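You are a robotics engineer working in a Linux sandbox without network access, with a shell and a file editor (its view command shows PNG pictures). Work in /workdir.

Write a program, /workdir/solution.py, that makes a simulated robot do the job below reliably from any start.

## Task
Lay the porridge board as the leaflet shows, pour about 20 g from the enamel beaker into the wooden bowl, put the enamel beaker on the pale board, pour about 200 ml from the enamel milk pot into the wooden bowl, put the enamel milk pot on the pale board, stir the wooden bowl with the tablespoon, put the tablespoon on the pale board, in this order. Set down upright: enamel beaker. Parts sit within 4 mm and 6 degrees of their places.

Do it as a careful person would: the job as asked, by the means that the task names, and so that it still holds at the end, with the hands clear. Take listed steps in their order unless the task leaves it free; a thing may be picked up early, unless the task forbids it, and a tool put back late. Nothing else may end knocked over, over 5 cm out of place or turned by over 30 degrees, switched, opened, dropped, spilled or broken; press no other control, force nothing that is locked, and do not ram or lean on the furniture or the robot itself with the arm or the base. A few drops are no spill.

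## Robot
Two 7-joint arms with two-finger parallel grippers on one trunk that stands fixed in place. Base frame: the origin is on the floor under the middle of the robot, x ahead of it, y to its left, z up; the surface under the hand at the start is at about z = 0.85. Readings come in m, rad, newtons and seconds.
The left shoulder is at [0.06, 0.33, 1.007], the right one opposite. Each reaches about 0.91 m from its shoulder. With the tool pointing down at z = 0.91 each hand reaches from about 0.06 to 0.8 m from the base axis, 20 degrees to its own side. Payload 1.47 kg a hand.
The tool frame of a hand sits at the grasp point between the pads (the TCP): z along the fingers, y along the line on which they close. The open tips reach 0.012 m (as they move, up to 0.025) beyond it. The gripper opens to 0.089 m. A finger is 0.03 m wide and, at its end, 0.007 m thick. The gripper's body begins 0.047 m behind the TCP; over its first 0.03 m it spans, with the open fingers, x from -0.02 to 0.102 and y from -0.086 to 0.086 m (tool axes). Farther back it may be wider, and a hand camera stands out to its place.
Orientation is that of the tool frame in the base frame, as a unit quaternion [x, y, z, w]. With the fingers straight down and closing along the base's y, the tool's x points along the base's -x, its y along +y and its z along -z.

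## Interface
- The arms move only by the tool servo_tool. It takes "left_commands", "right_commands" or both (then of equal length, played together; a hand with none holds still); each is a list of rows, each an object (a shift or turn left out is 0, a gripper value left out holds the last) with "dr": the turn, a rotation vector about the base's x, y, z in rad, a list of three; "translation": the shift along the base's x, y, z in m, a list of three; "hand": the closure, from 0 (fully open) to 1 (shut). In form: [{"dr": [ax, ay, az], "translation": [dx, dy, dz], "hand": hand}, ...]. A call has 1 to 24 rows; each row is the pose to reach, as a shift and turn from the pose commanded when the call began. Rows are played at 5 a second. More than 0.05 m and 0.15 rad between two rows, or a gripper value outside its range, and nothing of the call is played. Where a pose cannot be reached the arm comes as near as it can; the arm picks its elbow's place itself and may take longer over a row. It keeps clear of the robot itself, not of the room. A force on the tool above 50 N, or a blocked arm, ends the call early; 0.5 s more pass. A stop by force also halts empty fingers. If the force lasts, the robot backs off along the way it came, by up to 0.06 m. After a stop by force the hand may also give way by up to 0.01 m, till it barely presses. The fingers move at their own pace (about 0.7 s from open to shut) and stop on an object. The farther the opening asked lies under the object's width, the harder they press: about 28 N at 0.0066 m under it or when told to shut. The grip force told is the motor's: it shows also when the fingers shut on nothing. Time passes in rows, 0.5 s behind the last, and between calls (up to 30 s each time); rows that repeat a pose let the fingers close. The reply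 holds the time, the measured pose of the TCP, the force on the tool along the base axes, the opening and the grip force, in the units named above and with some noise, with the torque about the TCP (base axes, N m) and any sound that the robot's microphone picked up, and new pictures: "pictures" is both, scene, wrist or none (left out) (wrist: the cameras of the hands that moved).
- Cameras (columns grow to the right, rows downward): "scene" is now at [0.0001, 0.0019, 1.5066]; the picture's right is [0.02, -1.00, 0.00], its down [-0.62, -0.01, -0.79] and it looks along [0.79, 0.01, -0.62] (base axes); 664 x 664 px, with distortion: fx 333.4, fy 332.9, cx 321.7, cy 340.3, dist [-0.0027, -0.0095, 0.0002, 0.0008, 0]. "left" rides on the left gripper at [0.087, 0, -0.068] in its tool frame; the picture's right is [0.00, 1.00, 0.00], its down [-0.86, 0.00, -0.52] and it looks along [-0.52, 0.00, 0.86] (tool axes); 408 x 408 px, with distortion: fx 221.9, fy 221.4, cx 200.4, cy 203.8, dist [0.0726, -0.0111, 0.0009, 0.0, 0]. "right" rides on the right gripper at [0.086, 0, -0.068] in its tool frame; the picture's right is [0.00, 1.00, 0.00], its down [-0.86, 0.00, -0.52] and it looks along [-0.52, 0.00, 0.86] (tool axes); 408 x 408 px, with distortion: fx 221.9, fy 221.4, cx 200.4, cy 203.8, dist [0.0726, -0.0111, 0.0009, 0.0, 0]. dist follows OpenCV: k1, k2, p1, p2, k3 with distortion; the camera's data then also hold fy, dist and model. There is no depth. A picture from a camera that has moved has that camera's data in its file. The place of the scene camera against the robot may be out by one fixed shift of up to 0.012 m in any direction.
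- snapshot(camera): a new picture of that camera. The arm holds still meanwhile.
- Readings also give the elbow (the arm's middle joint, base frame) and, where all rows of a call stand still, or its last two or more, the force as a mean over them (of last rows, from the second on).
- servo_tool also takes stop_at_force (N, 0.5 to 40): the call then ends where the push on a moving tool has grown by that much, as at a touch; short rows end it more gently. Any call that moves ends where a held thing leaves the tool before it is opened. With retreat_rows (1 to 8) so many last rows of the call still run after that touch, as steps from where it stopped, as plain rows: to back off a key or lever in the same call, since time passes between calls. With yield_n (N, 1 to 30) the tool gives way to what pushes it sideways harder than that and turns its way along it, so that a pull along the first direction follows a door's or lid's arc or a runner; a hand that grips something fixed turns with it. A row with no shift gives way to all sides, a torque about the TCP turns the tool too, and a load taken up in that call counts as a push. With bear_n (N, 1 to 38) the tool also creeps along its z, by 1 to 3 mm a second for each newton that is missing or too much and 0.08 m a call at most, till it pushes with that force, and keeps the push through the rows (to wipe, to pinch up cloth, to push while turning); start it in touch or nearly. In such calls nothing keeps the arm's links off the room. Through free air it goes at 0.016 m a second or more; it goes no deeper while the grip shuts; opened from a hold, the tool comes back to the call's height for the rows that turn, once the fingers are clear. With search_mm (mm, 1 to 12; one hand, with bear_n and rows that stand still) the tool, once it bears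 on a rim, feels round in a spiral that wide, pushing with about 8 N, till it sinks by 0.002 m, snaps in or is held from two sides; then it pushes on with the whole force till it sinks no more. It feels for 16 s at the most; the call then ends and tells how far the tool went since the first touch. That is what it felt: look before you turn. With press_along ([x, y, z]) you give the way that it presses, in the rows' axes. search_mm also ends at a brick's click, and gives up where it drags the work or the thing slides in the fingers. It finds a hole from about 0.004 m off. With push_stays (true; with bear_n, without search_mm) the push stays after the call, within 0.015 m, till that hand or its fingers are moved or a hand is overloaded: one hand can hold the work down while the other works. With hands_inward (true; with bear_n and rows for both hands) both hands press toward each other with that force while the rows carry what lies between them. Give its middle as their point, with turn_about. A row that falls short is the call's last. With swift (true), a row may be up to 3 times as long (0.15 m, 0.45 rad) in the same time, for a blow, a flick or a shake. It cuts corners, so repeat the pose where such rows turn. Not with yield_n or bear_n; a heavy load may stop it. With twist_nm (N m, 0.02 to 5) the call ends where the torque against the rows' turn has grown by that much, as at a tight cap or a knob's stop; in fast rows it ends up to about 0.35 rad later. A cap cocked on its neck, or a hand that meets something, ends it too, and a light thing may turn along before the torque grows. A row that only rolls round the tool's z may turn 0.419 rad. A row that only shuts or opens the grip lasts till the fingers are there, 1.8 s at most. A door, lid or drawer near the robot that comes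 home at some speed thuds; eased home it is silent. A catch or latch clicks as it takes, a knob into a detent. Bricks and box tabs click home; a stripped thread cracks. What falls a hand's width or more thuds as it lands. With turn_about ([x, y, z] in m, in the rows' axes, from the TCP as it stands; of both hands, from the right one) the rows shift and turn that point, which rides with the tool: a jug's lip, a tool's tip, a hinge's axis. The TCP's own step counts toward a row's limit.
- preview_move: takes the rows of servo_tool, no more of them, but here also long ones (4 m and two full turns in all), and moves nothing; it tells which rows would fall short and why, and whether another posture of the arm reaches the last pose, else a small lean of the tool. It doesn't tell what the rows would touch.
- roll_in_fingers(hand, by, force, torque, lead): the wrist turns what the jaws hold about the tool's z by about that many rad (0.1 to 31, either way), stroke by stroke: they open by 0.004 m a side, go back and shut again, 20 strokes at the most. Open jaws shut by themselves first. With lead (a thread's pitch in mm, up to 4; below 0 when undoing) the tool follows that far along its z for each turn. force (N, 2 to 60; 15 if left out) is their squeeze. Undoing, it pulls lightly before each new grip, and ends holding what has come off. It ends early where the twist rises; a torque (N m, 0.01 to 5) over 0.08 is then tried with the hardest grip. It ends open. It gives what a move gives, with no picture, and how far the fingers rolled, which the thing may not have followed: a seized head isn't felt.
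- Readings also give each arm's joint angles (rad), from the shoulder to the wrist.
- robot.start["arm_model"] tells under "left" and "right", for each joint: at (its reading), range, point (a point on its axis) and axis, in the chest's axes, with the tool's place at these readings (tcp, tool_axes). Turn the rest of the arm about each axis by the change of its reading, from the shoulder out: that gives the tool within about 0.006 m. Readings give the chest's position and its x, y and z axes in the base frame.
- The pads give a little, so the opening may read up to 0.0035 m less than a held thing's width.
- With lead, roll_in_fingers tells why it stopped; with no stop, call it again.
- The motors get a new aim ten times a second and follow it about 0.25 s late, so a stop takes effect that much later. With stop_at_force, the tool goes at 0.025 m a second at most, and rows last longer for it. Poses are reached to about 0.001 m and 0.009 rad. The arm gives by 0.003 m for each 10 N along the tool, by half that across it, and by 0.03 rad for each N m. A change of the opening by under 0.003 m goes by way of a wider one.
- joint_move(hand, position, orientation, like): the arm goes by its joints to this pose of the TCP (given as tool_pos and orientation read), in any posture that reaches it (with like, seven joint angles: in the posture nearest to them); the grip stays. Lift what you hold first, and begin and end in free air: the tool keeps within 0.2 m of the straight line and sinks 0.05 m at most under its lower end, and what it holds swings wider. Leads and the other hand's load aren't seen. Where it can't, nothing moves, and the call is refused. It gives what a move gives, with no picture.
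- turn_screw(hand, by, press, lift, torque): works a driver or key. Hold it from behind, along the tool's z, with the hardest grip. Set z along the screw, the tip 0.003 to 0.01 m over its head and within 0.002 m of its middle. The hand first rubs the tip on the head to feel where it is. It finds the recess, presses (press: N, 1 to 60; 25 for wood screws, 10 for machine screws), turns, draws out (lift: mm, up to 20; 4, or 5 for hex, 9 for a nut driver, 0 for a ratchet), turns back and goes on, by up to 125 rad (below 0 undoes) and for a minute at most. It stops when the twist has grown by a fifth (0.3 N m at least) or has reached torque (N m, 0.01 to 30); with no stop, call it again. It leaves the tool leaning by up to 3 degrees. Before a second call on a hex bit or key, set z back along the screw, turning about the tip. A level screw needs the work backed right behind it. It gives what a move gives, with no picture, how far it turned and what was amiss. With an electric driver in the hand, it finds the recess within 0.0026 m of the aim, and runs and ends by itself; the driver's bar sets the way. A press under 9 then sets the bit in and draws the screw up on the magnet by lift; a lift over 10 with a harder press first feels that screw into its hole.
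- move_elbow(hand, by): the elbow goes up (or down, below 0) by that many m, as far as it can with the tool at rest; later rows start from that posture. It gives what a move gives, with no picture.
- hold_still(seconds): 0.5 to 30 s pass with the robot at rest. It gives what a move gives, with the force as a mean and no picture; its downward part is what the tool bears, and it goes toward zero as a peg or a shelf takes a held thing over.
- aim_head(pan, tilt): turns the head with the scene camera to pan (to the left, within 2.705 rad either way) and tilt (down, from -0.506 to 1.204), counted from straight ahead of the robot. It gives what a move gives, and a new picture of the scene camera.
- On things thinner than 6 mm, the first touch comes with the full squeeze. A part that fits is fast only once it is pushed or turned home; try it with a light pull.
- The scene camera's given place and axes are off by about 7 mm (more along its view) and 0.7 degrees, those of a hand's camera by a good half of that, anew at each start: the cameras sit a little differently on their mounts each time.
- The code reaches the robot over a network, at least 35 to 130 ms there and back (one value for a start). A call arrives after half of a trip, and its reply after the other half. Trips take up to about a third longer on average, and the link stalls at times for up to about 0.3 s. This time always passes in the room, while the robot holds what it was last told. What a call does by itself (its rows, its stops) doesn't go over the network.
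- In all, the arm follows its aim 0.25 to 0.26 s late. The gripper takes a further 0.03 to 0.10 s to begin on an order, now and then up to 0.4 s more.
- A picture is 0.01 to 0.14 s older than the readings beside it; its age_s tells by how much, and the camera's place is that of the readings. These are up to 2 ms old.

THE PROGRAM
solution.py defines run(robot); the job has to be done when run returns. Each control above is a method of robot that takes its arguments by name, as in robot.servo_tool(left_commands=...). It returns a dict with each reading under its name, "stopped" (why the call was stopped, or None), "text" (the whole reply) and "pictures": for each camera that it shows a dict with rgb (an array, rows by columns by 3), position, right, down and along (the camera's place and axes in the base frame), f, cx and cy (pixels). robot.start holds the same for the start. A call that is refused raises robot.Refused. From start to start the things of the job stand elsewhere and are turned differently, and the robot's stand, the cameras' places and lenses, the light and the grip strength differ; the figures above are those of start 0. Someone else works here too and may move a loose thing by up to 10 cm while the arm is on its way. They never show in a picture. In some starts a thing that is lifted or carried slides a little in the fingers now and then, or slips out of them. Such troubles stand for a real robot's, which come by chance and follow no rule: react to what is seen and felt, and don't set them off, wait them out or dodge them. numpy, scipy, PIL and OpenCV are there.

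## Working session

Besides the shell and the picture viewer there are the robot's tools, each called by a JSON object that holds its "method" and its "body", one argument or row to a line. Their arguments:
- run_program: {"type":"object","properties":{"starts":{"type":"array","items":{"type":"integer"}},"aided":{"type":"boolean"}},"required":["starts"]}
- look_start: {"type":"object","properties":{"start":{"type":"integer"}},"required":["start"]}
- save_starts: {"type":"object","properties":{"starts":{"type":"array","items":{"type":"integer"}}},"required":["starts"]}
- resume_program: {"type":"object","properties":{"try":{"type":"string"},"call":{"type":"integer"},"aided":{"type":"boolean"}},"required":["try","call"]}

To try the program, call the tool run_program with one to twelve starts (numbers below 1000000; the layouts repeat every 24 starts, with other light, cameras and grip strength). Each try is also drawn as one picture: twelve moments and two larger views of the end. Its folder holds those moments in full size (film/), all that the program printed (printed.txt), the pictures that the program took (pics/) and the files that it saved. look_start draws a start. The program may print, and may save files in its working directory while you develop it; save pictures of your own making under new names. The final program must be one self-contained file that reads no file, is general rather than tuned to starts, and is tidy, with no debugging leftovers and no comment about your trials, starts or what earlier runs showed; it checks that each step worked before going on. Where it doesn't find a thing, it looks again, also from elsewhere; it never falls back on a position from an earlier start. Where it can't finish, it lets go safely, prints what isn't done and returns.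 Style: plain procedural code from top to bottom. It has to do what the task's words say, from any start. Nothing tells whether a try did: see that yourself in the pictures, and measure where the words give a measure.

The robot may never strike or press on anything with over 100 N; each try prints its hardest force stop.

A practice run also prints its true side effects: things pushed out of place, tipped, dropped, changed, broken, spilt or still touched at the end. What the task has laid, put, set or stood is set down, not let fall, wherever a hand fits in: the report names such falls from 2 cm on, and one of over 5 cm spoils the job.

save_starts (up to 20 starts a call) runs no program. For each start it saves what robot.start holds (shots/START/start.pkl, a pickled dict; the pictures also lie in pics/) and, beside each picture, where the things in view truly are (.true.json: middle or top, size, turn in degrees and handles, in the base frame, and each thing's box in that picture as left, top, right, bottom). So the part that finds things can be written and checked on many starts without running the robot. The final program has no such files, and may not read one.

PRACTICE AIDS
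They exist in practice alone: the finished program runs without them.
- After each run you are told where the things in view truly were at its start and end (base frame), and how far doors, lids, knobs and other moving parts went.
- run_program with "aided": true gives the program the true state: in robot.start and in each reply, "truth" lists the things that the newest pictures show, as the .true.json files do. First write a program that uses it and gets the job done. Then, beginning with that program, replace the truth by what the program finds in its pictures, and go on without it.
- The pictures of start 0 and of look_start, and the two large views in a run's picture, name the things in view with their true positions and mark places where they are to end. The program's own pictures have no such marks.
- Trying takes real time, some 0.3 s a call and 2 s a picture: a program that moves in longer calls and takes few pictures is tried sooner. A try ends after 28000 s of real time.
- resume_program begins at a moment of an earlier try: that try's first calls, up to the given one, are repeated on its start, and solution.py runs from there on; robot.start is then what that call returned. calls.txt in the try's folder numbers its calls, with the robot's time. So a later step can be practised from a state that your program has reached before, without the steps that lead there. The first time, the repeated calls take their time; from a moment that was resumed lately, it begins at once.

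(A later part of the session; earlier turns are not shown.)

```bash
cd /workdir && cat dev/p1_head.py dev/p2_motion.py
```

```text
"""Lay the porridge board, pour from the beaker and the milk pot, stir, and clear the tools away."""
from functools import partial

import cv2
import numpy as np
from scipy.spatial.transform import Rotation

TABLE = 0.85
UP = np.array([0.0, 0.0, 1.0])
HANDS = ("left", "right")
SIDE = {"left": 1.0, "right": -1.0}
OPEN = 0.089
CAMERA = (0.087, 0.0, -0.068)
GRAM = 0.00981
# Joint angles with the elbow up and the hand high beside the work, out of the head camera's view.
RESTING = np.array([-0.45, -0.9, 0.0, 2.2, 0.0, 1.5, -0.45])

BOARD, PALE = "porridge board", "pale board"
BOWL, BEAKER, POT, SPOON = "wooden bowl", "enamel beaker", "enamel milk pot", "tablespoon"
RASPBERRY, HAZELNUT = "raspberry jar", "hazelnut jar"
JARS = (RASPBERRY, HAZELNUT)
NAMES = (BOARD, PALE, BOWL, POT, RASPBERRY, HAZELNUT, BEAKER, SPOON)

# Length, width, thickness and corner radius of the two boards.
SLAB = {BOARD: (0.28, 0.19, 0.016, 0.019), PALE: (0.32, 0.15, 0.011, 0.01)}
# The leaflet's parts in their order, each with the middle of its recess in the board's frame.
RECESS = {BOWL: (-0.04, 0.0, 0.007), RASPBERRY: (0.092, 0.042, 0.007), HAZELNUT: (0.092, -0.042, 0.007)}
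# Outer wall of each round thing as (radius, height), from the foot to the top.
JAR_WALL = ((0.022, 0.0), (0.024, 0.003), (0.024, 0.034), (0.0225, 0.052))
WALL = {
    BOWL: ((0.038, 0.0), (0.051, 0.01), (0.063, 0.025), (0.0717, 0.04), (0.0767, 0.055), (0.0746, 0.063)),
    BEAKER: ((0.0228, 0.0), (0.027, 0.08), (0.0283, 0.0845)),
    POT: ((0.046, 0.0), (0.051, 0.006), (0.052, 0.094), (0.055, 0.0985)),
    RASPBERRY: JAR_WALL,
    HAZELNUT: JAR_WALL,
}

WORKTOP = ((0.22, -0.55), (0.84, 0.55))
# Likeness in the pictures from which a thing may be there (more for a lying jar), under which it is not,
# and from which it surely is.
LIKE_ENOUGH = {name: 0.67 if name == SPOON else 0.55 for name in NAMES}
LIKE_LYING, FAINT, SURE = 0.63, 0.5, 0.72
# Likeness in the head's picture under which a thing may have left its place.
LIKE_STILL = {name: 0.4 if name in (BEAKER, SPOON) else 0.8 if name == BOARD else 0.6 for name in NAMES}

state = {}
things = {}


class Trouble(Exception):
    """A step cannot be finished."""


class Slipped(Trouble):
    """A held thing is lost or cannot go on; it may be taken afresh."""


# ---------------------------------------------------------------- geometry


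def shift(x, y=None, z=None):
    """Pose of a pure shift, from a vector or from three numbers."""
    pose = np.eye(4)
    pose[:3, 3] = x if y is None else (x, y, z)
    return pose


def turn(x, y=None, z=None):
    """Pose of a pure turn, from a rotation vector or from its three parts."""
    pose = np.eye(4)
    pose[:3, :3] = cv2.Rodrigues(np.array(x if y is None else (x, y, z), float))[0]
    return pose


def turn_between(a, b):
    """Rotation vectors, in the base frame, that take poses a to poses b."""
    matrix = b[..., :3, :3] @ np.swapaxes(a[..., :3, :3], -1, -2)
    return Rotation.from_matrix(matrix.reshape(-1, 3, 3)).as_rotvec().reshape(matrix.shape[:-1])


def moved(pose, points):
    return np.asarray(points) @ np.swapaxes(pose[..., :3, :3], -1, -2) + pose[..., None, :3, 3]


def standing(x, y, z, yaw=0.0):
    return shift(x, y, z) @ turn(0, 0, yaw)


def yaw_of(pose):
    return np.arctan2(pose[1, 0], pose[0, 0])


def tilt_of(pose):
    return np.arccos(np.clip(pose[2, 2], -1, 1))


def apart(a, b):
    return np.linalg.norm(a[:2, 3] - b[:2, 3])


def misfit(a, b):
    """Distance between poses, a radian counting for 0.1 m."""
    return np.linalg.norm((a - b)[..., :3, 3], axis=-1) + 0.1 * np.linalg.norm(turn_between(a, b), axis=-1)


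def pointing(yaw, lean=0.0):
    """Tool turned down, its camera toward yaw and its fingers leaning that way."""
    return turn(0, 0, yaw) @ turn(0, -lean, 0) @ turn(np.pi, 0, 0)


def degrees(*values):
    return np.radians(np.hstack(values))


def ring(radius, z, count=48):
    angle = np.arange(count) * 2 * np.pi / count
    return np.c_[radius * np.cos(angle), radius * np.sin(angle), np.full(count, z)]


def between(ways, step, swing):
    """Poses along each way (ways: n x waypoints x 4 x 4), without its first, and the leg of each."""
    poses, legs = [], []
    for leg in range(ways.shape[1] - 1):
        a, b = ways[:, leg], ways[:, leg + 1]
        line, twist = b[:, :3, 3] - a[:, :3, 3], turn_between(a, b)
        length = max(np.linalg.norm(line, axis=1).max() / step, np.linalg.norm(twist, axis=1).max() / swing)
        count = max(1, int(np.ceil(length)))
        for part in np.arange(1, count + 1) / count:
            pose = a.copy()
            pose[:, :3, :3] = Rotation.from_rotvec(twist * part).as_matrix() @ a[:, :3, :3]
            pose[:, :3, 3] += line * part
            poses.append(pose)
            legs.append(leg)
    return np.stack(poses, 1), np.array(legs)


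# ---------------------------------------------------------------- readings and moves


def call(control, **arguments):
    state["reading"] = getattr(state["robot"], control)(**arguments)
    return state["reading"]


def read(hand, what):
    return np.array(state["reading"][f"{hand}_{what}"])


def other(hand):
    return HANDS[hand == "left"]


def tool(hand):
    pose = shift(read(hand, "tool_pos"))
    pose[:3, :3] = Rotation.from_quat(read(hand, "orientation")).as_matrix()
    return pose


def closure(width):
    return float(np.clip(1 - width / OPEN, 0, 1))


def rows_through(hand, poses):
    begin = tool(hand)
    return [{"translation": (pose - begin)[:3, 3].tolist(), "dr": turn_between(begin, pose).tolist()} for pose in poses]


def can_follow(hand, poses):
    """Whether the robot itself expects to get through the poses."""
    rows = rows_through(hand, poses[::-1 - len(poses) // 24][::-1])
    reply = state["robot"].preview_move(**{f"{hand}_commands": rows})
    debug("   preview", reply["text"][:200]) if f"{hand} hand would fall short" in reply else None
    return f"{hand} hand would fall short" not in reply


def move(hand, way, step=0.04, swing=0.13, width=None, **options):
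    """Lead the tool through the poses of way; tell whether it came to the last one."""
    poses = between(np.array([[tool(hand), *way]]), step, swing)[0][0]
    for first in range(0, len(poses), 24):
        part = poses[first:first + 24]
        rows = rows_through(hand, part)
        if width is not None:
            rows[0]["hand"] = closure(width)
        reply = call("servo_tool", **{f"{hand}_commands": rows}, **options)
        if reply["stopped"] or misfit(tool(hand), part[-1]) > 0.009:
            debug("move ended", hand, reply["stopped"], misfit(tool(hand), part[-1]), read(hand, "joint angles"), "" if reply["stopped"] else [l for l in reply["text"].split("\n") if "short" in l or "near" in l])
            return False
    return True


def set_fingers(hand, width):
    call("servo_tool", **{f"{hand}_commands": [{"hand": closure(width)}] * 2})
    return float(read(hand, "width"))


def weigh(hand, seconds):
    """Grams that hang on the tool, as a mean over so many seconds."""
    count = int(np.ceil(seconds / 30))
    forces = [call("hold_still", seconds=seconds / count)[f"{hand}_mean force"][2] for _ in range(count)]
    return -float(np.mean(forces)) / GRAM


# ---------------------------------------------------------------- arm model


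def chain(hand, joints):
    """Tool poses, and a point on and the direction of each joint's axis, for n x 7 joint angles."""
    model = state["arms"][hand]
    link = np.tile(state["chest"], (len(joints), 1, 1))
    points, axes = [], []
    for index in range(7):
        point, axis = np.array(model["point"][index]), np.array(model["axis"][index])
        axis /= np.linalg.norm(axis)
        points.append(link[:, :3, :3] @ point + link[:, :3, 3])
        axes.append(link[:, :3, :3] @ axis)
        cross = np.cross(np.eye(3), axis)
        angle = (joints[:, index] - model["at"][index])[:, None, None]
        joint = np.tile(np.eye(4), (len(joints), 1, 1))
        joint[:, :3, :3] += np.sin(angle) * cross + (1 - np.cos(angle)) * (cross @ cross)
        joint[:, :3, 3] = point - joint[:, :3, :3] @ point
        link = link @ joint
    end = shift(model["tcp"])
    end[:3, :3] = np.transpose(model["tool_axes"])
    return link @ end, np.stack(points, 1), np.stack(axes, 1)


def follow(hand, joints, poses):
    """Joint angles, misses and joint places as the arm follows n x k poses with the least joint motion."""
    low, high = np.transpose(state["arms"][hand]["range"])
    joints = np.tile(joints, (len(poses), 1))
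    trail, misses, places = [], [], []
    for goal in np.swapaxes(poses, 0, 1):
        for attempt in range(4):
            pose, points, axes = chain(hand, joints)
            twist = 0.5 * np.cross(pose[:, :3, :3], goal[:, :3, :3], axis=1).sum(2)
            error = np.c_[goal[:, :3, 3] - pose[:, :3, 3], 0.3 * twist]
            if attempt < 3:
                lever = np.concatenate([np.cross(axes, pose[:, None, :3, 3] - points), 0.3 * axes], 2)
                normal = np.swapaxes(lever, 1, 2) @ lever + 1e-4 * np.eye(6)
                change = (lever @ np.linalg.solve(normal, error[..., None]))[..., 0]
                joints = np.clip(joints + np.clip(change, -0.3, 0.3), low, high)
        trail.append(joints)
        misses.append(np.linalg.norm(error, axis=1))
        places.append(points)
    return np.stack(trail, 1), np.stack(misses, 1), np.stack(places, 1)
```

```bash
cd /workdir && cat dev/p3_plan.py dev/p5_find.py
```

```text
# ---------------------------------------------------------------- room to move

LEAST_ROOM = 0.004


def block(pose, low, high):
    """A box between two corners in the frame of pose, as its inverse middle pose and half sizes."""
    low, high = np.array(low), np.array(high)
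    return np.linalg.inv(pose @ shift((low + high) / 2)), (high - low) / 2


def note_surroundings():
    """Keep clear of the tray, the stores, the leaflet, the hot plate and the trivet round the pale board."""
    origin = shift(*things[PALE][:2, 3], TABLE)
    state["surroundings"] = [
        block(origin, (-0.24, 0.18, 0), (0.3, 0.6, 0.065)),
        block(origin, (0.17, -0.2, 0), (0.6, 0.8, 0.6)),
        block(origin @ shift(0.03, 0, 0) @ turn(0, 0.25, 0), (0, -0.61, 0), (0.3, -0.17, 0.3)),
        block(origin, (0.09, -1.1, 0), (0.5, -0.6, 0.1)),
        block(origin, (-0.23, -1.1, 0), (-0.01, -0.67, 0.022)),
    ]


def beyond(excess):
    """Distance from a box, given by how much each coordinate exceeds its half size."""
    return np.linalg.norm(np.maximum(excess, 0), axis=-1) + np.minimum(excess.max(-1), 0)


def gap_to_block(points, inverse, half):
    return beyond(np.abs(points @ inverse[:3, :3].T + inverse[:3, 3]) - half)


def gap_to_thing(points, name):
    pose = things[name]
    if name in SLAB:
        length, width, height, _ = SLAB[name]
        return gap_to_block(points, *block(pose, (-length / 2, -width / 2, 0), (length / 2, width / 2, height)))
    if name == SPOON:
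        return gap_to_block(points, *block(pose, (-0.1, -0.018, 0), (0.1, 0.018, 0.018)))
    local = (points - pose[:3, 3]) @ pose[:3, :3]
    section = np.stack([np.hypot(local[..., 0], local[..., 1]), local[..., 2]], -1)
    wall = np.array(WALL[name])
    if name == BOWL:
        gaps = []
        for a, b in zip(np.r_[[[0, 0]], wall[:-1]], wall):
            along = np.clip((section - a) @ (b - a) / ((b - a) @ (b - a)), 0, 1)
            gaps.append(np.linalg.norm(section - a - along[..., None] * (b - a), axis=-1))
        return np.min(gaps, 0) - 0.002
    radius, height = wall.max(0)
    gap = beyond(np.abs(section - (0, height / 2)) - (radius, height / 2))
    if name == POT:
        gap = np.minimum(gap, gap_to_block(points, *block(pose, (0.05, -0.005, 0.035), (0.095, 0.005, 0.095))))
    return gap


def gap_to_tall(points, without):
    gaps = [np.ones(points.shape[:-1])] + [gap_to_block(points, *box) for box in state["surroundings"]]
    gaps += [gap_to_thing(points, name) for name in things if name != without and name not in SLAB]
    return np.min(gaps, 0)


def gap_to_flat(points):
    return np.min([points[..., 2] - TABLE] + [gap_to_thing(points, name) for name in SLAB if name in things], 0)


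def tip_reach(width):
    """How far the finger tips stand beyond the TCP at this opening."""
    return np.sqrt(0.055 ** 2 - (width / 2 - 0.009) ** 2) - 0.03


def gripper_balls(width):
    """Balls (x, y, z, radius) in the tool frame that cover the fingers, the body and the camera."""
    finger = [(0.0115, 0.0035, 0.0035, 0.0035), (0.01, 0.005, 0.018, 0.005), (0.008, 0.008, 0.034, 0.008),
              (0.003, 0.016, 0.048, 0.014), (0.003, 0.026, 0.061, 0.017)]
    balls = [(front * x, side * (width / 2 + y), tip_reach(width) - back, radius)
             for x, y, back, radius in finger for side in (-1, 1) for front in (-1, 1)]
    for side in (-1, 1):
        balls += [(0, side * 0.045, -0.08, 0.024), (0, side * 0.018, -0.068, 0.022), (0, side * 0.02, -0.115, 0.044)]
    balls += [(0, 0, -0.16, 0.048), (0, 0, -0.21, 0.05), (0, 0, -0.26, 0.055)]
    return np.array(balls + [(0.085, 0, -0.066, 0.026), (0.066, 0, -0.105, 0.018)])


def skin(name):
    """Points on a thing's surface, in its own frame."""
    if name == SPOON:
        return np.array([(x, y, 0.008)
                         for x, y in ((-0.1, 0), (-0.05, 0), (0, 0), (0.065, 0.02), (0.065, -0.02), (0.1, 0))])
    radii, heights = np.transpose(WALL[name])
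    levels = np.linspace(0, heights[-1], 3)
    points = [ring(np.interp(z, heights, radii), z, 8 if name in JARS else 14) for z in levels]
    if name == POT:
        points.append([(0.075, 0, 0.04), (0.095, 0, 0.065), (0.075, 0, 0.092)])
    return np.concatenate(points)


def clearance(poses, width, name, grips, held):
    """Room round the gripper and its load (grips: its pose in the tool, at the poses marked held) at each pose."""
    balls = gripper_balls(width)
    points = moved(poses, balls[:, :3])
    room = (gap_to_tall(points, name) - balls[:, 3]).min(2)
    floor = (gap_to_flat(points) - balls[:, 3] * np.where(balls[:, 3] > 0.02, 1.15, 1)).min((1, 2))
    if held.any():
        load = moved(poses[:, held] @ grips[:, None], skin(name))
        room[:, held] = np.minimum(room[:, held], gap_to_tall(load, name).min(2) + 0.004)
    return np.where(floor[:, None] < -0.0005, -1.0, room)


def crowding(room):
    """Cost of the tight spots along each way."""
    lack = np.maximum(0.025 - room, 0)
    return 70 * lack.max(1) + 150 * lack.mean(1)


def stretch(hand, poses):
    """Least distance from the shoulder to the wrist that each pose calls for."""
    model = state["arms"][hand]
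    shoulder = moved(state["chest"], [model["point"][0]])[0]
    local = ((shoulder - poses[..., :3, 3])[..., None, :] @ poses[..., :3, :3])[..., 0, :]
    return np.hypot(np.hypot(local[..., 0], local[..., 1]) - 0.076, local[..., 2] + 0.247)


def choose(hand, ways, costs, width, name=None, grips=None, held=(), travel=(), least=LEAST_ROOM):
    """Index and cost of the best of the ways that the arm can follow with room to spare, or None.

    held lists the waypoints that are approached with the thing in the fingers, travel those that are
    approached with more room to spare.
    """
    joints = read(hand, "joint angles")
    ways, costs = np.asarray(ways), np.array(costs, float)
    grips = np.broadcast_to(np.eye(4) if grips is None else grips, (len(ways), 4, 4))
    reach = stretch(hand, ways).max(1)
    costs += 30 * np.maximum(reach - 0.6, 0)
    order = np.argsort(costs)
    order = order[reach[order] < 0.641]
    low, high = np.transpose(state["arms"][hand]["range"])
    begin = chain(hand, joints[None])[0]
    mast_and_other_arm = (((-0.1, 0.0), 0.04), ((0.06, -0.33 * SIDE[hand]), 0.1))
    for first in range(0, min(len(order), 4000), 800):
        group = order[first:first + 800]
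        room = clearance(ways[group], width, name, grips[group], np.isin(np.arange(ways.shape[1]), held))
        ranked = np.argsort(costs[group] + crowding(room))
        group = group[ranked[room[ranked].min(1) > least]]
        for batch in np.array_split(group, 1 + len(group) // 100)[:3]:
            if not len(batch):
                continue
            poses, legs = between(np.concatenate([np.tile(begin, (len(batch), 1, 1, 1)), ways[batch]], 1), 0.03, 0.15)
            trail, misses, places = follow(hand, joints, poses)
            room = clearance(poses, width, name, grips[batch], np.isin(legs, held)) - 0.012 * np.isin(legs, travel)
            forearm = np.stack([places[:, :, 3] * part + places[:, :, 5] * (1 - part)
                                for part in (0, 0.33, 0.67, 1)], 2)
            arm_room = np.minimum(gap_to_tall(forearm, None), forearm[..., 2] - TABLE).min((1, 2)) - 0.065
            own_room = np.min([np.linalg.norm(forearm[..., :2] - axis, axis=-1) - radius
                               for axis, radius in mast_and_other_arm], (0, 2, 3))
            margin = np.minimum(trail - low, high - trail).min((1, 2))
            motion = np.linalg.norm(np.diff(trail, axis=1), axis=2)
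            total = (costs[batch] + crowding(room) + 3 * np.maximum(0.4 - margin, 0)
                     + 0.1 * motion.sum(1) + 3 * np.maximum(motion.max(1, initial=0) - 0.3, 0)
                     + 8 * np.maximum(0.12 - arm_room, 0) + 25 * np.maximum(0.14 - own_room, 0))
            good = (misses.max(1) < 0.0015) & (room.min(1) > least) & (arm_room > 0.02) & (margin > 0.07)
            for best in np.flatnonzero(good)[np.argsort(total[good])][::1 + good.sum() // 8]:
                if can_follow(hand, poses[best]):
                    debug("chose", hand, name, "cost %.2f room %.3f arm %.3f margin %.2f jerk %.2f reach %.3f own %.2f of %d" % (total[best], room[best].min(), arm_room[best], margin[best], motion[best].max(initial=0), reach[batch[best]], own_room[best], good.sum()))
                    return batch[best], total[best]
    debug("no way", hand, name, len(ways), len(order))
    return None


def rest(hand):
    """Raise the hand, draw it back, and put the arm into its resting posture."""
    if np.abs(read(hand, "joint angles") - RESTING).max() < 0.15:
        return
    goal, pose = chain(hand, RESTING[None])[0][0], tool(hand)
    if pose[0, 3] > 0.45 or pose[2, 3] < 1.08:
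        ways, costs = [], []
        level = pointing(bearing(hand, pose[:3, 3]), 0.5)
        for rise in (0.1, 0.03):
            for x, aside, part in np.reshape(np.meshgrid((0.42, 0.5), (0.0, 0.3, 0.7), (0.0, 0.4, 1.0)), (3, -1)).T:
                back = turn(part * turn_between(pose, level)) @ pose
                back[:3, 3] = (min(pose[0, 3], x), (1 - aside) * pose[1, 3] + aside * goal[1, 3], max(pose[2, 3], 1.1))
                ways.append([shift(np.clip(1.05 - pose[2, 3], 0, rise) * UP) @ pose, back])
                costs.append(5 * x + 0.5 * part - 3 * rise)
        best = choose(hand, ways, costs, float(read(hand, "width")), least=-0.005)
        move(hand, ways[best[0]] if best else [shift(max(1.1 - pose[2, 3], 0) * UP) @ pose])
    try:
        call("joint_move", hand=hand, position=goal[:3, 3].tolist(),
             orientation=Rotation.from_matrix(goal[:3, :3]).as_quat().tolist(), like=RESTING.tolist())
    except state["robot"].Refused:
        debug("refused")
        move(hand, [goal])


# ---------------------------------------------------------------- finding things


def support(name, points):
    """Height of the surface on which the thing would stand at each of the points."""
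    heights = np.full(len(points), TABLE)
    for slab in SLAB:
        if slab in things and name not in SLAB:
            local = moved(np.linalg.inv(things[slab]), points)[:, :2]
            heights[(np.abs(local) < np.array(SLAB[slab][:2]) / 2).all(1)] = TABLE + SLAB[slab][2]
            if slab == BOARD and name in RECESS:
                heights[np.linalg.norm(local - RECESS[name][:2], axis=1) < 0.008] = TABLE + RECESS[name][2]
    return heights


def recess(name):
    """Pose of a part that stands in the middle of its recess."""
    return things[BOARD] @ shift(RECESS[name])


def off_middle(name, pose):
    return apart(pose, recess(name))


def lying_jar(x, y, z, yaw):
    """Pose of a jar that lies with its middle over a point and its lid toward yaw."""
    return standing(x, y, z + 0.024, yaw) @ turn(0, np.pi / 2, 0) @ shift(0, 0, -0.026)


def stances(name):
    """The ways in which a thing may lie on a surface, with its middle over the origin."""
    if name in (BOARD, PALE, SPOON):
        return [turn(0, 0, yaw) for yaw in degrees(range(0, 180 if name == PALE else 360, 10))]
    return [np.eye(4)] + [lying_jar(0, 0, 0, yaw) for yaw in degrees(range(0, 360, 30)) if name in JARS]


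def freedom(name):
    """How far a first guess at a resting thing's pose may be out, along and about its own axes."""
    if name in JARS:
        return 0.01, 0.01, 0.006, 0.15, 0.15, 1e-6
    return 0.02, 0.02, 1e-6, 1e-6, 1e-6, 1e-6 if name in WALL else 0.1


def hunt(name, picture, mask, area):
    """The few poses within an area (two corners) at which the picture looks most like the thing."""
    step = 0.012 if name in SLAB else 0.006 if name in (BOWL, POT) else 0.004
    (x0, y0), (x1, y1) = area
    grid = np.mgrid[x0:x1:step, y0:y1:step, 0:1].reshape(3, -1).T
    grid[:, 2] = support(name, grid)
    view, distance = lens(picture), np.linalg.norm(grid - eye(picture)[:3, 3], axis=1).min()
    centres = grid + middle(name, np.eye(4))
    spots, size = pixels(view, centres), mask.shape[0]
    hopeful = (centres @ view[2, :3] + view[2, 3] > 0.04) & (np.abs(spots - size / 2) < 0.55 * size).all(1)
    radius = WALL[name][-1][0] + 0.006 if name in WALL else 0.08 if name in SLAB else 0.015
    width = int(min(2 * radius * picture["matrix"][0, 0] / distance, 120)) + 1
    telling = picture["layers"][LAYERS.index("busy" if STREAKS[name] else PATCHES[name][0][0])]
    hopeful &= cv2.dilate(telling * mask, np.ones((width, width))).ravel()[gather(mask, spots)] > 120
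    for box in state["surroundings"]:
        hopeful &= gap_to_block(grid + 0.01 * UP, *box) > 0.005
    grid = grid[hopeful]
    tiles = np.floor(grid[:, :2] / np.clip(0.17 * distance, 0.024, 0.12)) @ (1000, 1)
    found = []
    for tile in np.unique(tiles):
        places = grid[tiles == tile]
        centre = places.mean(0)
        for stance in stances(name):
            scores, shares = likeness(name, shift(centre) @ stance, picture, mask, places - centre)
            best = np.argmax(scores * (shares > 0.35))
            found.append((scores[best] * (shares[best] > 0.35), shift(places[best]) @ stance))
    return distinct([pose for _, pose in sorted(found, key=lambda entry: -entry[0])[:60]])[:3]


def distinct(poses):
    """The poses without those that are much like an earlier one."""
    kept = []
    for pose in poses:
        if all(apart(pose, each) > 0.025 or np.linalg.norm(turn_between(pose, each)) > 1 for each in kept):
            kept.append(pose)
    return kept


def rating(name, pose, pictures, masks, slides=np.zeros((1, 3))):
    """Likeness over all pictures that show the place, for each slide."""
    total, weight = 0.0, 0.0
    for picture, mask in zip(pictures, masks):
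        if (lens(picture) @ np.append(middle(name, pose), 1))[2] > 0.03:
            scores, shares = likeness(name, pose, picture, mask, slides)
            total, weight = total + scores * shares ** 2, weight + shares ** 2
    return (total + 0.3 * 0.02) / (weight + 0.02) * np.ones(len(slides))


def polish(name, pose, pictures, masks, free):
    """The pose near this one that the pictures are most like, and how like it they are."""
    axes = [axis for axis in (3, 4, 5) if free[axis] > 0.05]
    slides = np.mgrid[-2:3, -2:3, 0:1].reshape(3, -1).T * (0.005 if name in SLAB else 0.003)
    for scale in (1.0, 0.6, 0.3):
        pivot = shift(middle(name, np.eye(4)))
        angles = np.eye(6)[axes] * scale * (0.22 if name in JARS else 0.07)
        tries = [pose] + [pose @ pivot @ nudge(change) @ np.linalg.inv(pivot) for change in np.r_[angles, -angles]]
        scores = np.array([rating(name, each, pictures, masks, slides * scale) for each in tries])
        which, slide = np.unravel_index(np.argmax(scores), scores.shape)
        pose = shift(slides[slide] * scale) @ tries[which]
    return pose, scores.max()


def with_handle(pose, pictures):
    """The pot's pose, turned to where its red handle shows."""
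    handle = np.array([(0.07, 0, 0.087), (0.078, 0, 0.085), (0.085, 0, 0.079), (0.09, 0, 0.066), (0.085, 0, 0.05)])
    yaws = degrees(range(0, 360, 3))
    points = moved(np.array([pose @ turn(0, 0, yaw) for yaw in yaws]), handle)
    votes = np.zeros(len(yaws))
    for picture in pictures:
        mask, view = open_view(picture, POT, pose), lens(picture)
        paint_out(mask, view, moved(pose, SHAPES[POT][0]))
        index = gather(mask, pixels(view, points))
        red = picture["layers"][LAYERS.index("red")].ravel()[index] / 255
        votes += np.where(mask.ravel()[index], red, 0.35).mean(1)
    votes = sum(np.roll(votes, k) * (3 - abs(k)) for k in range(-2, 3))
    return pose @ turn(0, 0, yaws[np.argmax(votes)])


def upright(name, pose):
    """The pose set straight on the surface under it."""
    centre = middle(name, pose)
    return standing(*centre[:2], support(name, centre[None])[0], yaw_of(pose))


def may_lean(name, pose):
    """Whether a jar or the spoon is on an edge of one of the boards or of a recess."""
    centre = middle(name, pose)
    parts = moved(pose, skin(name)) if name == SPOON else centre[None]
    recesses = moved(things[BOARD], [RECESS[jar] for jar in JARS])
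    return (np.ptp(support(name, np.concatenate(parts[:, None] + ring(0.03, 0, 12)))) > 0
            or np.linalg.norm((recesses - centre)[:, :2], axis=1).min() < 0.05)


def sharpen_lying(name, pose, pictures, masks):
    """A lying jar's pose fitted to the pictures' edges: level, unless it is on an edge and they show otherwise."""
    poses, score = fit({name: polish(name, pose, pictures, masks, freedom(name))[0]}, pictures, {name: freedom(name)})
    centre = middle(name, poses[name])
    level = lying_jar(*centre[:2], support(name, centre[None])[0], np.arctan2(*poses[name][1::-1, 2]))
    levels, agreed = fit({name: level}, pictures, {name: (1e-6, 0.01, 0.01, 0.15, 1e-6, 1e-6)},
                         (0.006, 0.004, 0.003, 0.002))
    debug("   lying", middle(name, poses[name]), round(score, 2), middle(name, levels[name]), round(agreed, 2))
    return poses[name] if may_lean(name, level) and score > agreed + 0.1 else levels[name]


def sharpen_propped(level, pictures, masks):
    """The spoon's pose where an edge may hold up either end: the level one, unless the pictures show otherwise."""
    flat, found = standing(*level[:2, 3], TABLE, yaw_of(level)), []
    for back, front in np.mgrid[:3, :3].reshape(2, -1).T[:-1] * 0.014:
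        pose = flat @ shift(0, 0, 0.4 * back + 0.6 * front) @ turn(0, (back - front) / 0.16, 0)
        for _ in range(2):
            pose, score = polish(SPOON, pose, pictures, masks, freedom(SPOON))
        found.append((score, pose))
    pose = max(found, key=lambda each: each[0])[1]
    pose = fit({SPOON: pose}, pictures, {SPOON: (0.02, 0.02, 0.004, 1e-6, 0.05, 0.1)})[0][SPOON]
    gain = rating(SPOON, pose, pictures, masks)[0] - rating(SPOON, level, pictures, masks)[0]
    debug("   propped", middle(SPOON, pose), round(np.degrees(tilt_of(pose)), 1), round(gain, 2))
    return pose if gain > 0.04 else level


def sharpen(name, pose, pictures, masks):
    """A resting thing's pose fitted to the pictures' edges; a jar may also lie or lean, the spoon be propped up."""
    if name in JARS and tilt_of(pose) > 0.7:
        return sharpen_lying(name, pose, pictures, masks)
    level, free = pose, freedom(BOWL if name in JARS else name)
    for _ in range(2):
        level = polish(name, upright(name, level), pictures, masks, free)[0]
    poses, agreed = fit({name: level}, pictures, {name: free})
    level = poses[name]
    if name in JARS and may_lean(name, level):
        top = shift(WALL[name][-1][1] * UP)
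        starts = [pose] + [shift(0.003 * UP) @ level @ top @ turn(lean) @ np.linalg.inv(top)
                           for lean in ring(0.25, 0, 6)]
        poses, score = max((fit({name: start}, pictures, {name: freedom(name)}) for start in starts),
                           key=lambda each: each[1])
        debug("   lean", round(np.degrees(tilt_of(poses[name])), 1), round(score, 2), round(agreed, 2))
        if score > agreed + 0.1:
            return poses[name] if tilt_of(poses[name]) > np.radians(7) else upright(name, poses[name])
    if name == SPOON and len(pictures) > 1 and may_lean(name, level):
        return sharpen_propped(level, pictures, masks)
    return with_handle(level, pictures) if name == POT else level


def stands_out(name, pose, pictures, masks):
    """Whether this is no flat look-alike: the pot's red wall or a jar's label shows, if it is in view at all.

    Near the disc of its own colour in the recess, a jar counts only with its label in view.
    """
    if name not in (POT, *JARS):
        return True
    colour, _, points, facing = PATCHES[name][1]
    matches = []
    for picture, mask in zip(pictures, masks):
        view = lens(picture) @ pose
        index = gather(mask, pixels(view, points[faces(view, points, facing)]))
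        matches += list(picture["layers"][LAYERS.index(colour)].ravel()[index[mask.ravel()[index] > 0]] / 255)
    debug("   wall", name, len(matches), np.round(np.mean(matches or [0]), 2)) if len(matches) < 5 or np.mean(matches) < 0.3 else None
    if len(matches) >= 3:
        return np.mean(matches) > 0.1
    return name == POT or off_middle(name, pose) > 0.06


def suspects(name, pictures, area):
    """Poses in an area at which one of the pictures looks most like the thing."""
    found = []
    for picture in pictures:
        mask = open_view(picture, name)
        found += [polish(name, pose, [picture], [mask], freedom(name))[0] for pose in hunt(name, picture, mask, area)]
    return found


def last_seen(name):
    """The thing's last known pose, if any; the spoon's also with its ends changed over."""
    yaws = (0, np.pi) if name == SPOON else (0,)
    return [things[name] @ turn(0, 0, yaw) for yaw in yaws if name in things]


def enough(name, pose, pictures):
    """Likeness from which the thing is taken to be there: less if several pictures show what the first ones did not."""
    if len(pictures) == 1:
        return LIKE_LYING if name in JARS and tilt_of(pose) > 0.7 else LIKE_ENOUGH[name]
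    first = state["first pictures"]
    before = rating(name, pose, first, [open_view(picture, name) for picture in first])[0]
    return np.clip(before + 0.2, FAINT, LIKE_ENOUGH[name])


def find(name, pictures, guesses, least=None):
    """Pose of a thing that the pictures show near one of the guessed poses; else None."""
    masks = [open_view(picture, name) for picture in pictures]
    guesses = sorted(guesses, key=lambda pose: -rating(name, pose, pictures, masks)[0])
    best, best_score = None, FAINT
    for pose in guesses[:2] + [pose for pose in distinct(guesses)[1:3] if pose is not guesses[1]]:
        pose = sharpen(name, pose, pictures, masks)
        score = rating(name, pose, pictures, masks)[0]
        debug("   rated", name, len(pictures), round(score, 2), round(least or enough(name, pose, pictures), 2), middle(name, pose), round(np.degrees(yaw_of(pose))), round(np.degrees(tilt_of(pose))))
        if score > max(best_score, least or enough(name, pose, pictures)) and stands_out(name, pose, pictures, masks):
            best, best_score = pose, score
    return best
```

```bash
cd /workdir && cat dev/p6_look.py; cat dev/mock.py; cat dev/dbg.py dev/build.sh
```

```text
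# ---------------------------------------------------------------- looking round


def bearing(hand, point):
    """Direction from the hand's shoulder to a point."""
    return np.arctan2(point[1] - 0.33 * SIDE[hand], point[0] - 0.06)


def around(point, reach):
    return np.asarray(point[:2]) - reach, np.asarray(point[:2]) + reach


def look(hand, point, distance=0.25, yaw=None, lean=30, name=None):
    """Picture of a point from the hand's camera, as nearly from the asked side as the arm can manage.

    With a name, views in which other things would hide that thing are avoided.
    """
    yaw = bearing(hand, point) if yaw is None else yaw
    ways, costs = [], []
    for aside in (0, 20, -20, 40, -40, 70, -70):
        for more in (0, 10, -10, 20, -20, 30):
            pose = pointing(yaw + np.radians(aside), np.radians(lean + more))
            sight = pose[:3, :3] @ (-0.36, 0, 0.93)
            pose[:3, 3] = point - pose[:3, :3] @ CAMERA - distance * sight
            hidden = name and gap_to_tall(point - np.outer(np.arange(0.02, distance, 0.01), sight), name).min() < 0.01
            ways.append([pose])
            costs.append(abs(aside) / 30 + abs(more) / 20 + 2 * bool(hidden))
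    for _ in range(2):
        best = choose(hand, ways, costs, OPEN, least=0.008)
        if best and move(hand, ways[best[0]], width=OPEN):
            return take_picture(hand)
        rest(hand)
    return None


def sweep(hand):
    """Points from whose views the hand's camera covers its half of the worktop."""
    return [np.array([x, y * SIDE[hand], TABLE]) for x, y in ((0.66, 0.11), (0.66, 0.34), (0.46, 0.34))]


def search(name, hand=None):
    """Find a thing with the hands' cameras, where it was last and then all over; return the picture of it."""
    last = middle(name, things[name]) if name in things else None
    views = [(each, point, 0.33, None)
             for each in HANDS for point in sweep(each) + [np.array([0.4, 0.1 * SIDE[each], TABLE])]]
    if last is not None:
        hand = hand or ("left" if last[1] > -0.05 else "right")
        views.sort(key=lambda view: np.linalg.norm(view[1] - last))
        views = [(hand, last, 0.25, None), (hand, last, 0.33, bearing(hand, last) - 0.8 * SIDE[hand])] + views
    pictures, guesses, pose = [], last_seen(name), None
    for hand, point, distance, yaw in views:
        rest(other(hand))
        picture = look(hand, point, distance, yaw, 52 if name in (POT, *JARS) else 30, name)
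        if picture is None:
            continue
        pictures.append(picture)
        pose = find(name, [picture], last_seen(name), SURE)
        if pose is None:
            fresh = suspects(name, [picture], around(point, 0.2))
            pose, guesses = find(name, [picture], fresh), guesses + fresh
        if pose is None and len(pictures) > 1:
            pose = find(name, pictures, guesses)
        if pose is not None:
            break
    pose = find(name, pictures, guesses, FAINT) if pose is None else pose
    if pose is None:
        raise Trouble(f"the {name} is nowhere to be seen")
    things[name] = pose
    return max(pictures, key=lambda picture: rating(name, pose, [picture], [open_view(picture, name)])[0])


def locate(name, hand=None):
    """Find a thing and measure its pose from three sides; return the pictures."""
    for _ in range(3):
        pictures = [search(name, hand)]
        hand, point = pictures[0]["camera"], middle(name, things[name])
        rest(other(hand))
        for aside in (-0.7, 0.6):
            yaw = bearing(hand, point) + aside * SIDE[hand]
            lean = 62 if name in (POT, *JARS) else 45
            pictures.append(look(hand, point, 0.22 if name in JARS else 0.25, yaw, lean, name))
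        pictures = [picture for picture in pictures if picture]
        pose = find(name, pictures, last_seen(name), SURE)
        if pose is None:
            pose = find(name, pictures, last_seen(name) + suspects(name, pictures, around(point, 0.16)))
        if pose is not None:
            things[name] = pose
            if not missing(name, pictures[-1], 0.55):
                break
    debug("located", name, versus(name))
    return pictures


def find_boards():
    """Find both boards with the head's camera, turning the head if need be."""
    for pan, tilt in ((0.0, 0.8), (0.3, 0.6), (-0.3, 0.6), (0.0, 1.0)):
        call("aim_head", pan=pan, tilt=tilt)
        overview = take_picture("scene")
        poses = {name: find(name, [overview], suspects(name, [overview], WORKTOP)) for name in SLAB}
        if all(pose is not None for pose in poses.values()):
            things.update(poses)
            return overview
    raise Trouble("the two boards are not to be seen")


def survey():
    """Learn how the cameras sit on their mounts, from many views of the boards, and where everything is."""
    for _ in range(3):
        for hand in HANDS:
            rest(hand)
        things.clear()
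        state["surroundings"] = []
        overview = find_boards()
        note_surroundings()
        pictures = []
        for hand in HANDS:
            for yaw, lean, distance in ((-1.8, 40, 0.27), (-0.9, 25, 0.3), (0.0, 45, 0.33)):
                pictures.append(look(hand, things[BOARD][:3, 3], distance, yaw * SIDE[hand], lean))
            pictures += [look(hand, point, 0.3) for point in sweep(hand)]
            rest(hand)
        pictures = [picture for picture in pictures if picture]
        if calibrate(overview, pictures):
            break
    else:
        raise Trouble("the cameras do not agree on where the boards are")
    note_surroundings()
    state["first pictures"] = pictures
    for name in NAMES[2:]:
        pose = find(name, [overview] + pictures, suspects(name, [overview], WORKTOP), SURE)
        pose = find(name, pictures, suspects(name, pictures, WORKTOP)) if pose is None else pose
        if pose is not None:
            things[name] = pose
    calibrate(overview, pictures)
    for name in NAMES:
        if name not in things:
            search(name)


def calibrate(overview, pictures):
    """Place the boards by the hands' pictures and fit the cameras' mounts to them; tell whether all pictures agree."""
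    seen = things[BOARD][:3, 3]
    for name in SLAB:
        masks = [open_view(picture, name) for picture in pictures]
        for step in (0.008, 0.004):
            slides = np.mgrid[-8:9, -8:9, 0:1].reshape(3, -1).T * step
            things[name] = shift(slides[np.argmax(rating(name, things[name], pictures, masks, slides))]) @ things[name]
        things[name] = polish(name, things[name], pictures, masks, freedom(name))[0]
    state["errors"]["scene"][:3] += (things[BOARD][:3, 3] - seen) @ overview["pose"][:3, :3]
    boards, agreed = fit({name: things[name] for name in SLAB}, [overview] + pictures,
                         {name: freedom(name) for name in SLAB},
                         (0.016, 0.012, 0.008, 0.006, 0.004, 0.003, 0.003), (*HANDS, "scene"))
    things.update(boards)
    debug("calibrated", round(agreed, 2), *[np.round(1000 * v) for v in state["errors"].values()])
    return agreed > 0.74 and not any(missing(BOARD, picture, 0.55) for picture in [overview] + pictures)


def missing(name, picture, least=0.45):
    """Whether the picture has a free view of the thing's place and does not show the thing there."""
    if (lens(picture) @ np.append(middle(name, things[name]), 1))[2] < 0.03:
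        return False
    score, share = likeness(name, things[name], picture, open_view(picture, name, things[name]))
    debug("   there?", name, picture["camera"], "%.2f %.2f" % (score[0], share[0])) if score[0] < least + 0.15 and share[0] > 0.5 else None
    return share[0] > (0.4 if name in SLAB else 0.6) and score[0] < least * (0.5 + 0.5 * share[0])


def keep_track():
    """Check in the head's picture that everything is where it was; follow what has been moved, and name it."""
    overview, before = take_picture("scene"), dict(things)
    for name in NAMES:
        if name != state["held"] and missing(name, overview, LIKE_STILL[name]):
            area = around(middle(name, things[name]), 0.13)
            pose = find(name, [overview], suspects(name, [overview], area), SURE)
            debug("moved:", name, None if pose is None else middle(name, pose), versus(name))
            if pose is not None and apart(pose, things[name]) > 0.006:
                things[name] = pose
            if state["held"] is None:
                rest(locate(name)[0]["camera"])
    return [name for name in NAMES if apart(before[name], things[name]) > 0.006]


# kinematic stand-in: perception replaced by the truth
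exec(open('/workdir/dev/off.py').read())
import json,glob
VERB=False; LAST=[]
class Refused(Exception): pass
class Mock:
    Refused=Refused
    def __init__(s,k):
        s.start=pickle.load(open(f'/workdir/shots/{k}/start.pkl','rb')); s.q={h:np.array(s.start[h+'_joint angles']) for h in HANDS}; s.w={h:OPEN for h in HANDS}; s.t=0
    def reply(s):
        r={'stopped':None,'time':s.t,'text':''}
        for h in HANDS:
            T=chain(h,s.q[h][None])[0][0]; r[h+'_tool_pos']=T[:3,3]; r[h+'_orientation']=Rotation.from_matrix(T[:3,:3]).as_quat(); r[h+'_joint angles']=s.q[h]; r[h+'_width']=s.w[h]; r[h+'_mean force']=np.zeros(3)
        return r
    def servo_tool(s,**k):
        for h in HANDS:
            if h+'_commands' in k:
                T=chain(h,s.q[h][None])[0][0]; P=[]
                for row in k[h+'_commands']:
                    p=turn(row.get('dr',[0,0,0]))@T; p[:3,3]=T[:3,3]+row.get('translation',[0,0,0]); P.append(p)
                    if 'hand' in row: s.w[h]=OPEN*(1-row['hand']) if row['hand']<1 else 0.016 if state['held']==SPOON else np.mean(FINGERS[state['held']][1:])
                if k.get('stop_at_force')==4:
                    n=state['held']; z=(T@state['grip'])[:3,3]; P=[shift(0,0,support(n,z[None])[0]-z[2])@T]
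                s.q[h]=follow(h,s.q[h],np.array([P]))[0][0,-1]; s.t+=0.2*len(P)+0.5
        return s.reply()
    def joint_move(s,hand,like,**k): s.q[hand]=np.array(like); s.t+=3; return s.reply()
    def preview_move(s,**k): return {}
    def hold_still(s,seconds): s.t+=seconds; return s.reply()
def truth_of(k):
    d=json.load(open(glob.glob(f'/workdir/shots/{k}/pics/*scene.true.json')[0])); d=d if isinstance(d,list) else d['things']
    T={}
    for t in d:
        if t['name'] in NAMES:
            T[t['name']]=true_pose(t)
            if t['name'] in JARS and t.get('tilt',0)>45:
                T[t['name']]=shift(*t['centre'])@turn(0,0,np.radians(LY[k]))@turn(0,np.pi/2,0)@shift(0,0,-0.026)
    if PALE not in T: T[PALE]=standing(0.722,0.335,TABLE,-np.pi/2)
    return T
LY={5:-90,8:180}
def survey():
    for h in HANDS: rest(h)
    things.clear(); things.update(TRUE); note_surroundings()
def keep_track(): return []
def note_looks(): pass
def still_there(*a): return True
def floor_pattern(): tip(HELD_BACK[BEAKER]); return 0
def landed(a,b): return 1.0
def weigh(h,t):
    return 100-state['flakes'][0][1] if state['held']==BEAKER and 'flakes' in state else 100 if state['held']==BEAKER else 500-203*(t<50)
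def take_picture(c): return {'camera':c}
def missing(*a): return False
def find(name,pictures,area=None,guess=None,**k): return things[name]
def check_hold(): things[state['held']]=tool(state['hand'])@state['grip']
def fit(poses,*a,**k): return poses,1
def debug(*a):
    if VERB: print('[%.0f|%.1f]'%(state['reading']['time'],time.time()-T0),*a)
    if a[0]=='chose' and a[2]: LAST[:]=(f"{a[1][0]}{float(a[3].split()[1]):.1f}/{float(a[3].split()[3])*1000:.0f}",)
    if a[0]=='grasped': OUT.append('G'+LAST[0])
    if a[0]=='lowered': OUT.append('P'+LAST[0])
    if a[0]=='STEP': OUT.append('|')
    if a[0]=='recover' or a[0]=='move ended' and not 0.02<a[3]<0.024: OUT.append(str(a[:4]))
    if a[0]=='in place?' and a[1] not in RECESS: OUT.append('(%.0f,%.0f)'%tuple(1000*a[3][:2]))
def trial(k,change=None):
    global TRUE,OUT
    TRUE=truth_of(k); OUT=[]; t=time.time()
    if change: change(TRUE)
    r=Mock(k); state.pop('flakes',0); state.pop('full pot',0); state['surroundings']=[]; _run(r); print(k,'sim %.0f cpu %.0f'%(r.t,time.time()-t),*OUT,flush=True)
if __name__=='__main__':
    VERB=len(sys.argv)>2
    for k in eval(sys.argv[1]): trial(k)
import pickle, time, sys, copy, traceback
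np.set_printoptions(precision=4, suppress=True, linewidth=170)
PICS = []; T0 = time.time(); CALLS = [0]; TAG = [""]; SAVES = {}; LOG = []; TRUTH = {}
def debug(*a):
    if a and a[0] == "STEP": TAG[0] = a[1]; checkpoint()
    print("[%d %.0f|%.0f]" % (CALLS[0], state["reading"].get("time", 0), time.time() - T0), *a)
def checkpoint():
    SAVES[CALLS[0]] = copy.deepcopy(({k: v for k, v in state.items() if k not in ("robot", "reading")}, dict(things)))
def true_pose(t):
    n = t["name"]; yaw = np.radians(t["yaw"])
    if n == PALE: return standing(*t.get("top", t.get("centre"))[:2], TABLE, yaw)
    c = np.array(t["centre"]); T = standing(c[0], c[1], c[2] - t["size"][2] / 2, yaw)
    return T @ shift(-0.02, 0, 0) if n == POT else T
_call = call
def call(control, **arguments):
    CALLS[0] += 1
    r = _call(control, **arguments)
    LOG.append((CALLS[0], control, {k: v for k, v in r.items() if k not in ("pictures", "text", "truth", "arm_model")}))
    if r.get("stopped"): debug("   stopped:", control, r["stopped"])
    return r
def take_picture(camera):
    CALLS[0] += 1
    r = state["robot"].snapshot(camera=camera)
    if not PICS: print(list(r.keys()))
    raw = r["pictures"][camera]
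    p = dict(raw); p.update(cam=camera, tag="%d %s" % (CALLS[0], sys._getframe(1).f_code.co_name), call=CALLS[0], truth=r.get("truth"), tool={h: tool(h) for h in HANDS},
        width={h: float(read(h, "width")) for h in HANDS}, joints={h: read(h, "joint angles") for h in HANDS}, time=state["reading"]["time"],
        things=dict(things), errors=dict(state["errors"]), held=state["held"], hand=state["hand"], grip=state.get("grip"), surroundings=state["surroundings"])
    p["rgb"] = cv2.imencode(".png", raw["rgb"])[1]
    PICS.append(p); checkpoint()
    for t in p["truth"] or ():
        if t["name"] in NAMES and "centre" in t: TRUTH[t["name"]] = t
    debug("   picture", len(PICS) - 1, camera, p["tag"])
    return develop(raw, camera)
def versus(name, pose=None):
    if name not in TRUTH: return ""
    t = TRUTH[name]; pose = things[name] if pose is None else pose
    c = moved(pose, [{POT: (0.02, 0, 0.05), SPOON: (0, 0, 0.0095), BOARD: (0, 0, 0.008), PALE: (0, 0, 0.0055)}.get(name, (0, 0, t["size"][2] / 2))])[0]
    return "| err mm %s yaw %.0f/%.0f tilt %.1f/%.0f" % (np.round(1000 * (c - t["centre"]), 1), np.degrees(yaw_of(pose)), t["yaw"], np.degrees(tilt_of(pose)), t["tilt"])
def debug_all():
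    for n in things: debug("   ", n, things[n][:3, 3], versus(n))
def debug_hold(name, pose, old, fitted, score, picture):
    was = pose @ old
    debug("hold", name, "score %.2f" % score, "width %.4f" % read(state["hand"], "width"), "moved mm", np.round(1000 * (middle(name, fitted) - middle(name, was)), 1),
          "deg", np.round(np.degrees(turn_between(was, fitted)), 1), versus(name, fitted))
def setup(robot):
    arms = robot.start.get("arm_model") or pickle.load(open("/workdir/shots/0/start.pkl", "rb"))["arm_model"]
    state.update(robot=robot, reading=robot.start, arms=arms, chest=shift(robot.start["chest position"]))
def restore(robot, run, number):
    saves = pickle.load(open(f"/workdir/runs/{run}/saves.pkl", "rb"))
    s, t = saves[max(k for k in saves if k <= number)]
    state.update(s); things.clear(); things.update(t); state.update(robot=robot, reading=robot.start); CALLS[0] = number
def dump():
    pickle.dump((LOG, PICS), open("log.pkl", "wb")); pickle.dump(SAVES, open("saves.pkl", "wb"))
SIGNS = []
def debug_signs(signs): SIGNS[:] = signs
_run = run
def main(robot): _run(robot)
def run(robot):
    try: main(robot)
    except Exception: traceback.print_exc(file=sys.stdout)
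    finally: dump(); print("wall", time.time() - T0, "cpu", time.process_time())

def debug_fit(*a): pass
#!/bin/bash
# build.sh [extra files]: development build
cd /workdir/dev; cat p1_head.py p2_motion.py p3_plan.py p4_see.py p5_find.py p6_look.py p7_handle.py p8_steps.py dbg.py "$@" > ../solution.py; python3 -m py_compile ../solution.py && echo built
```

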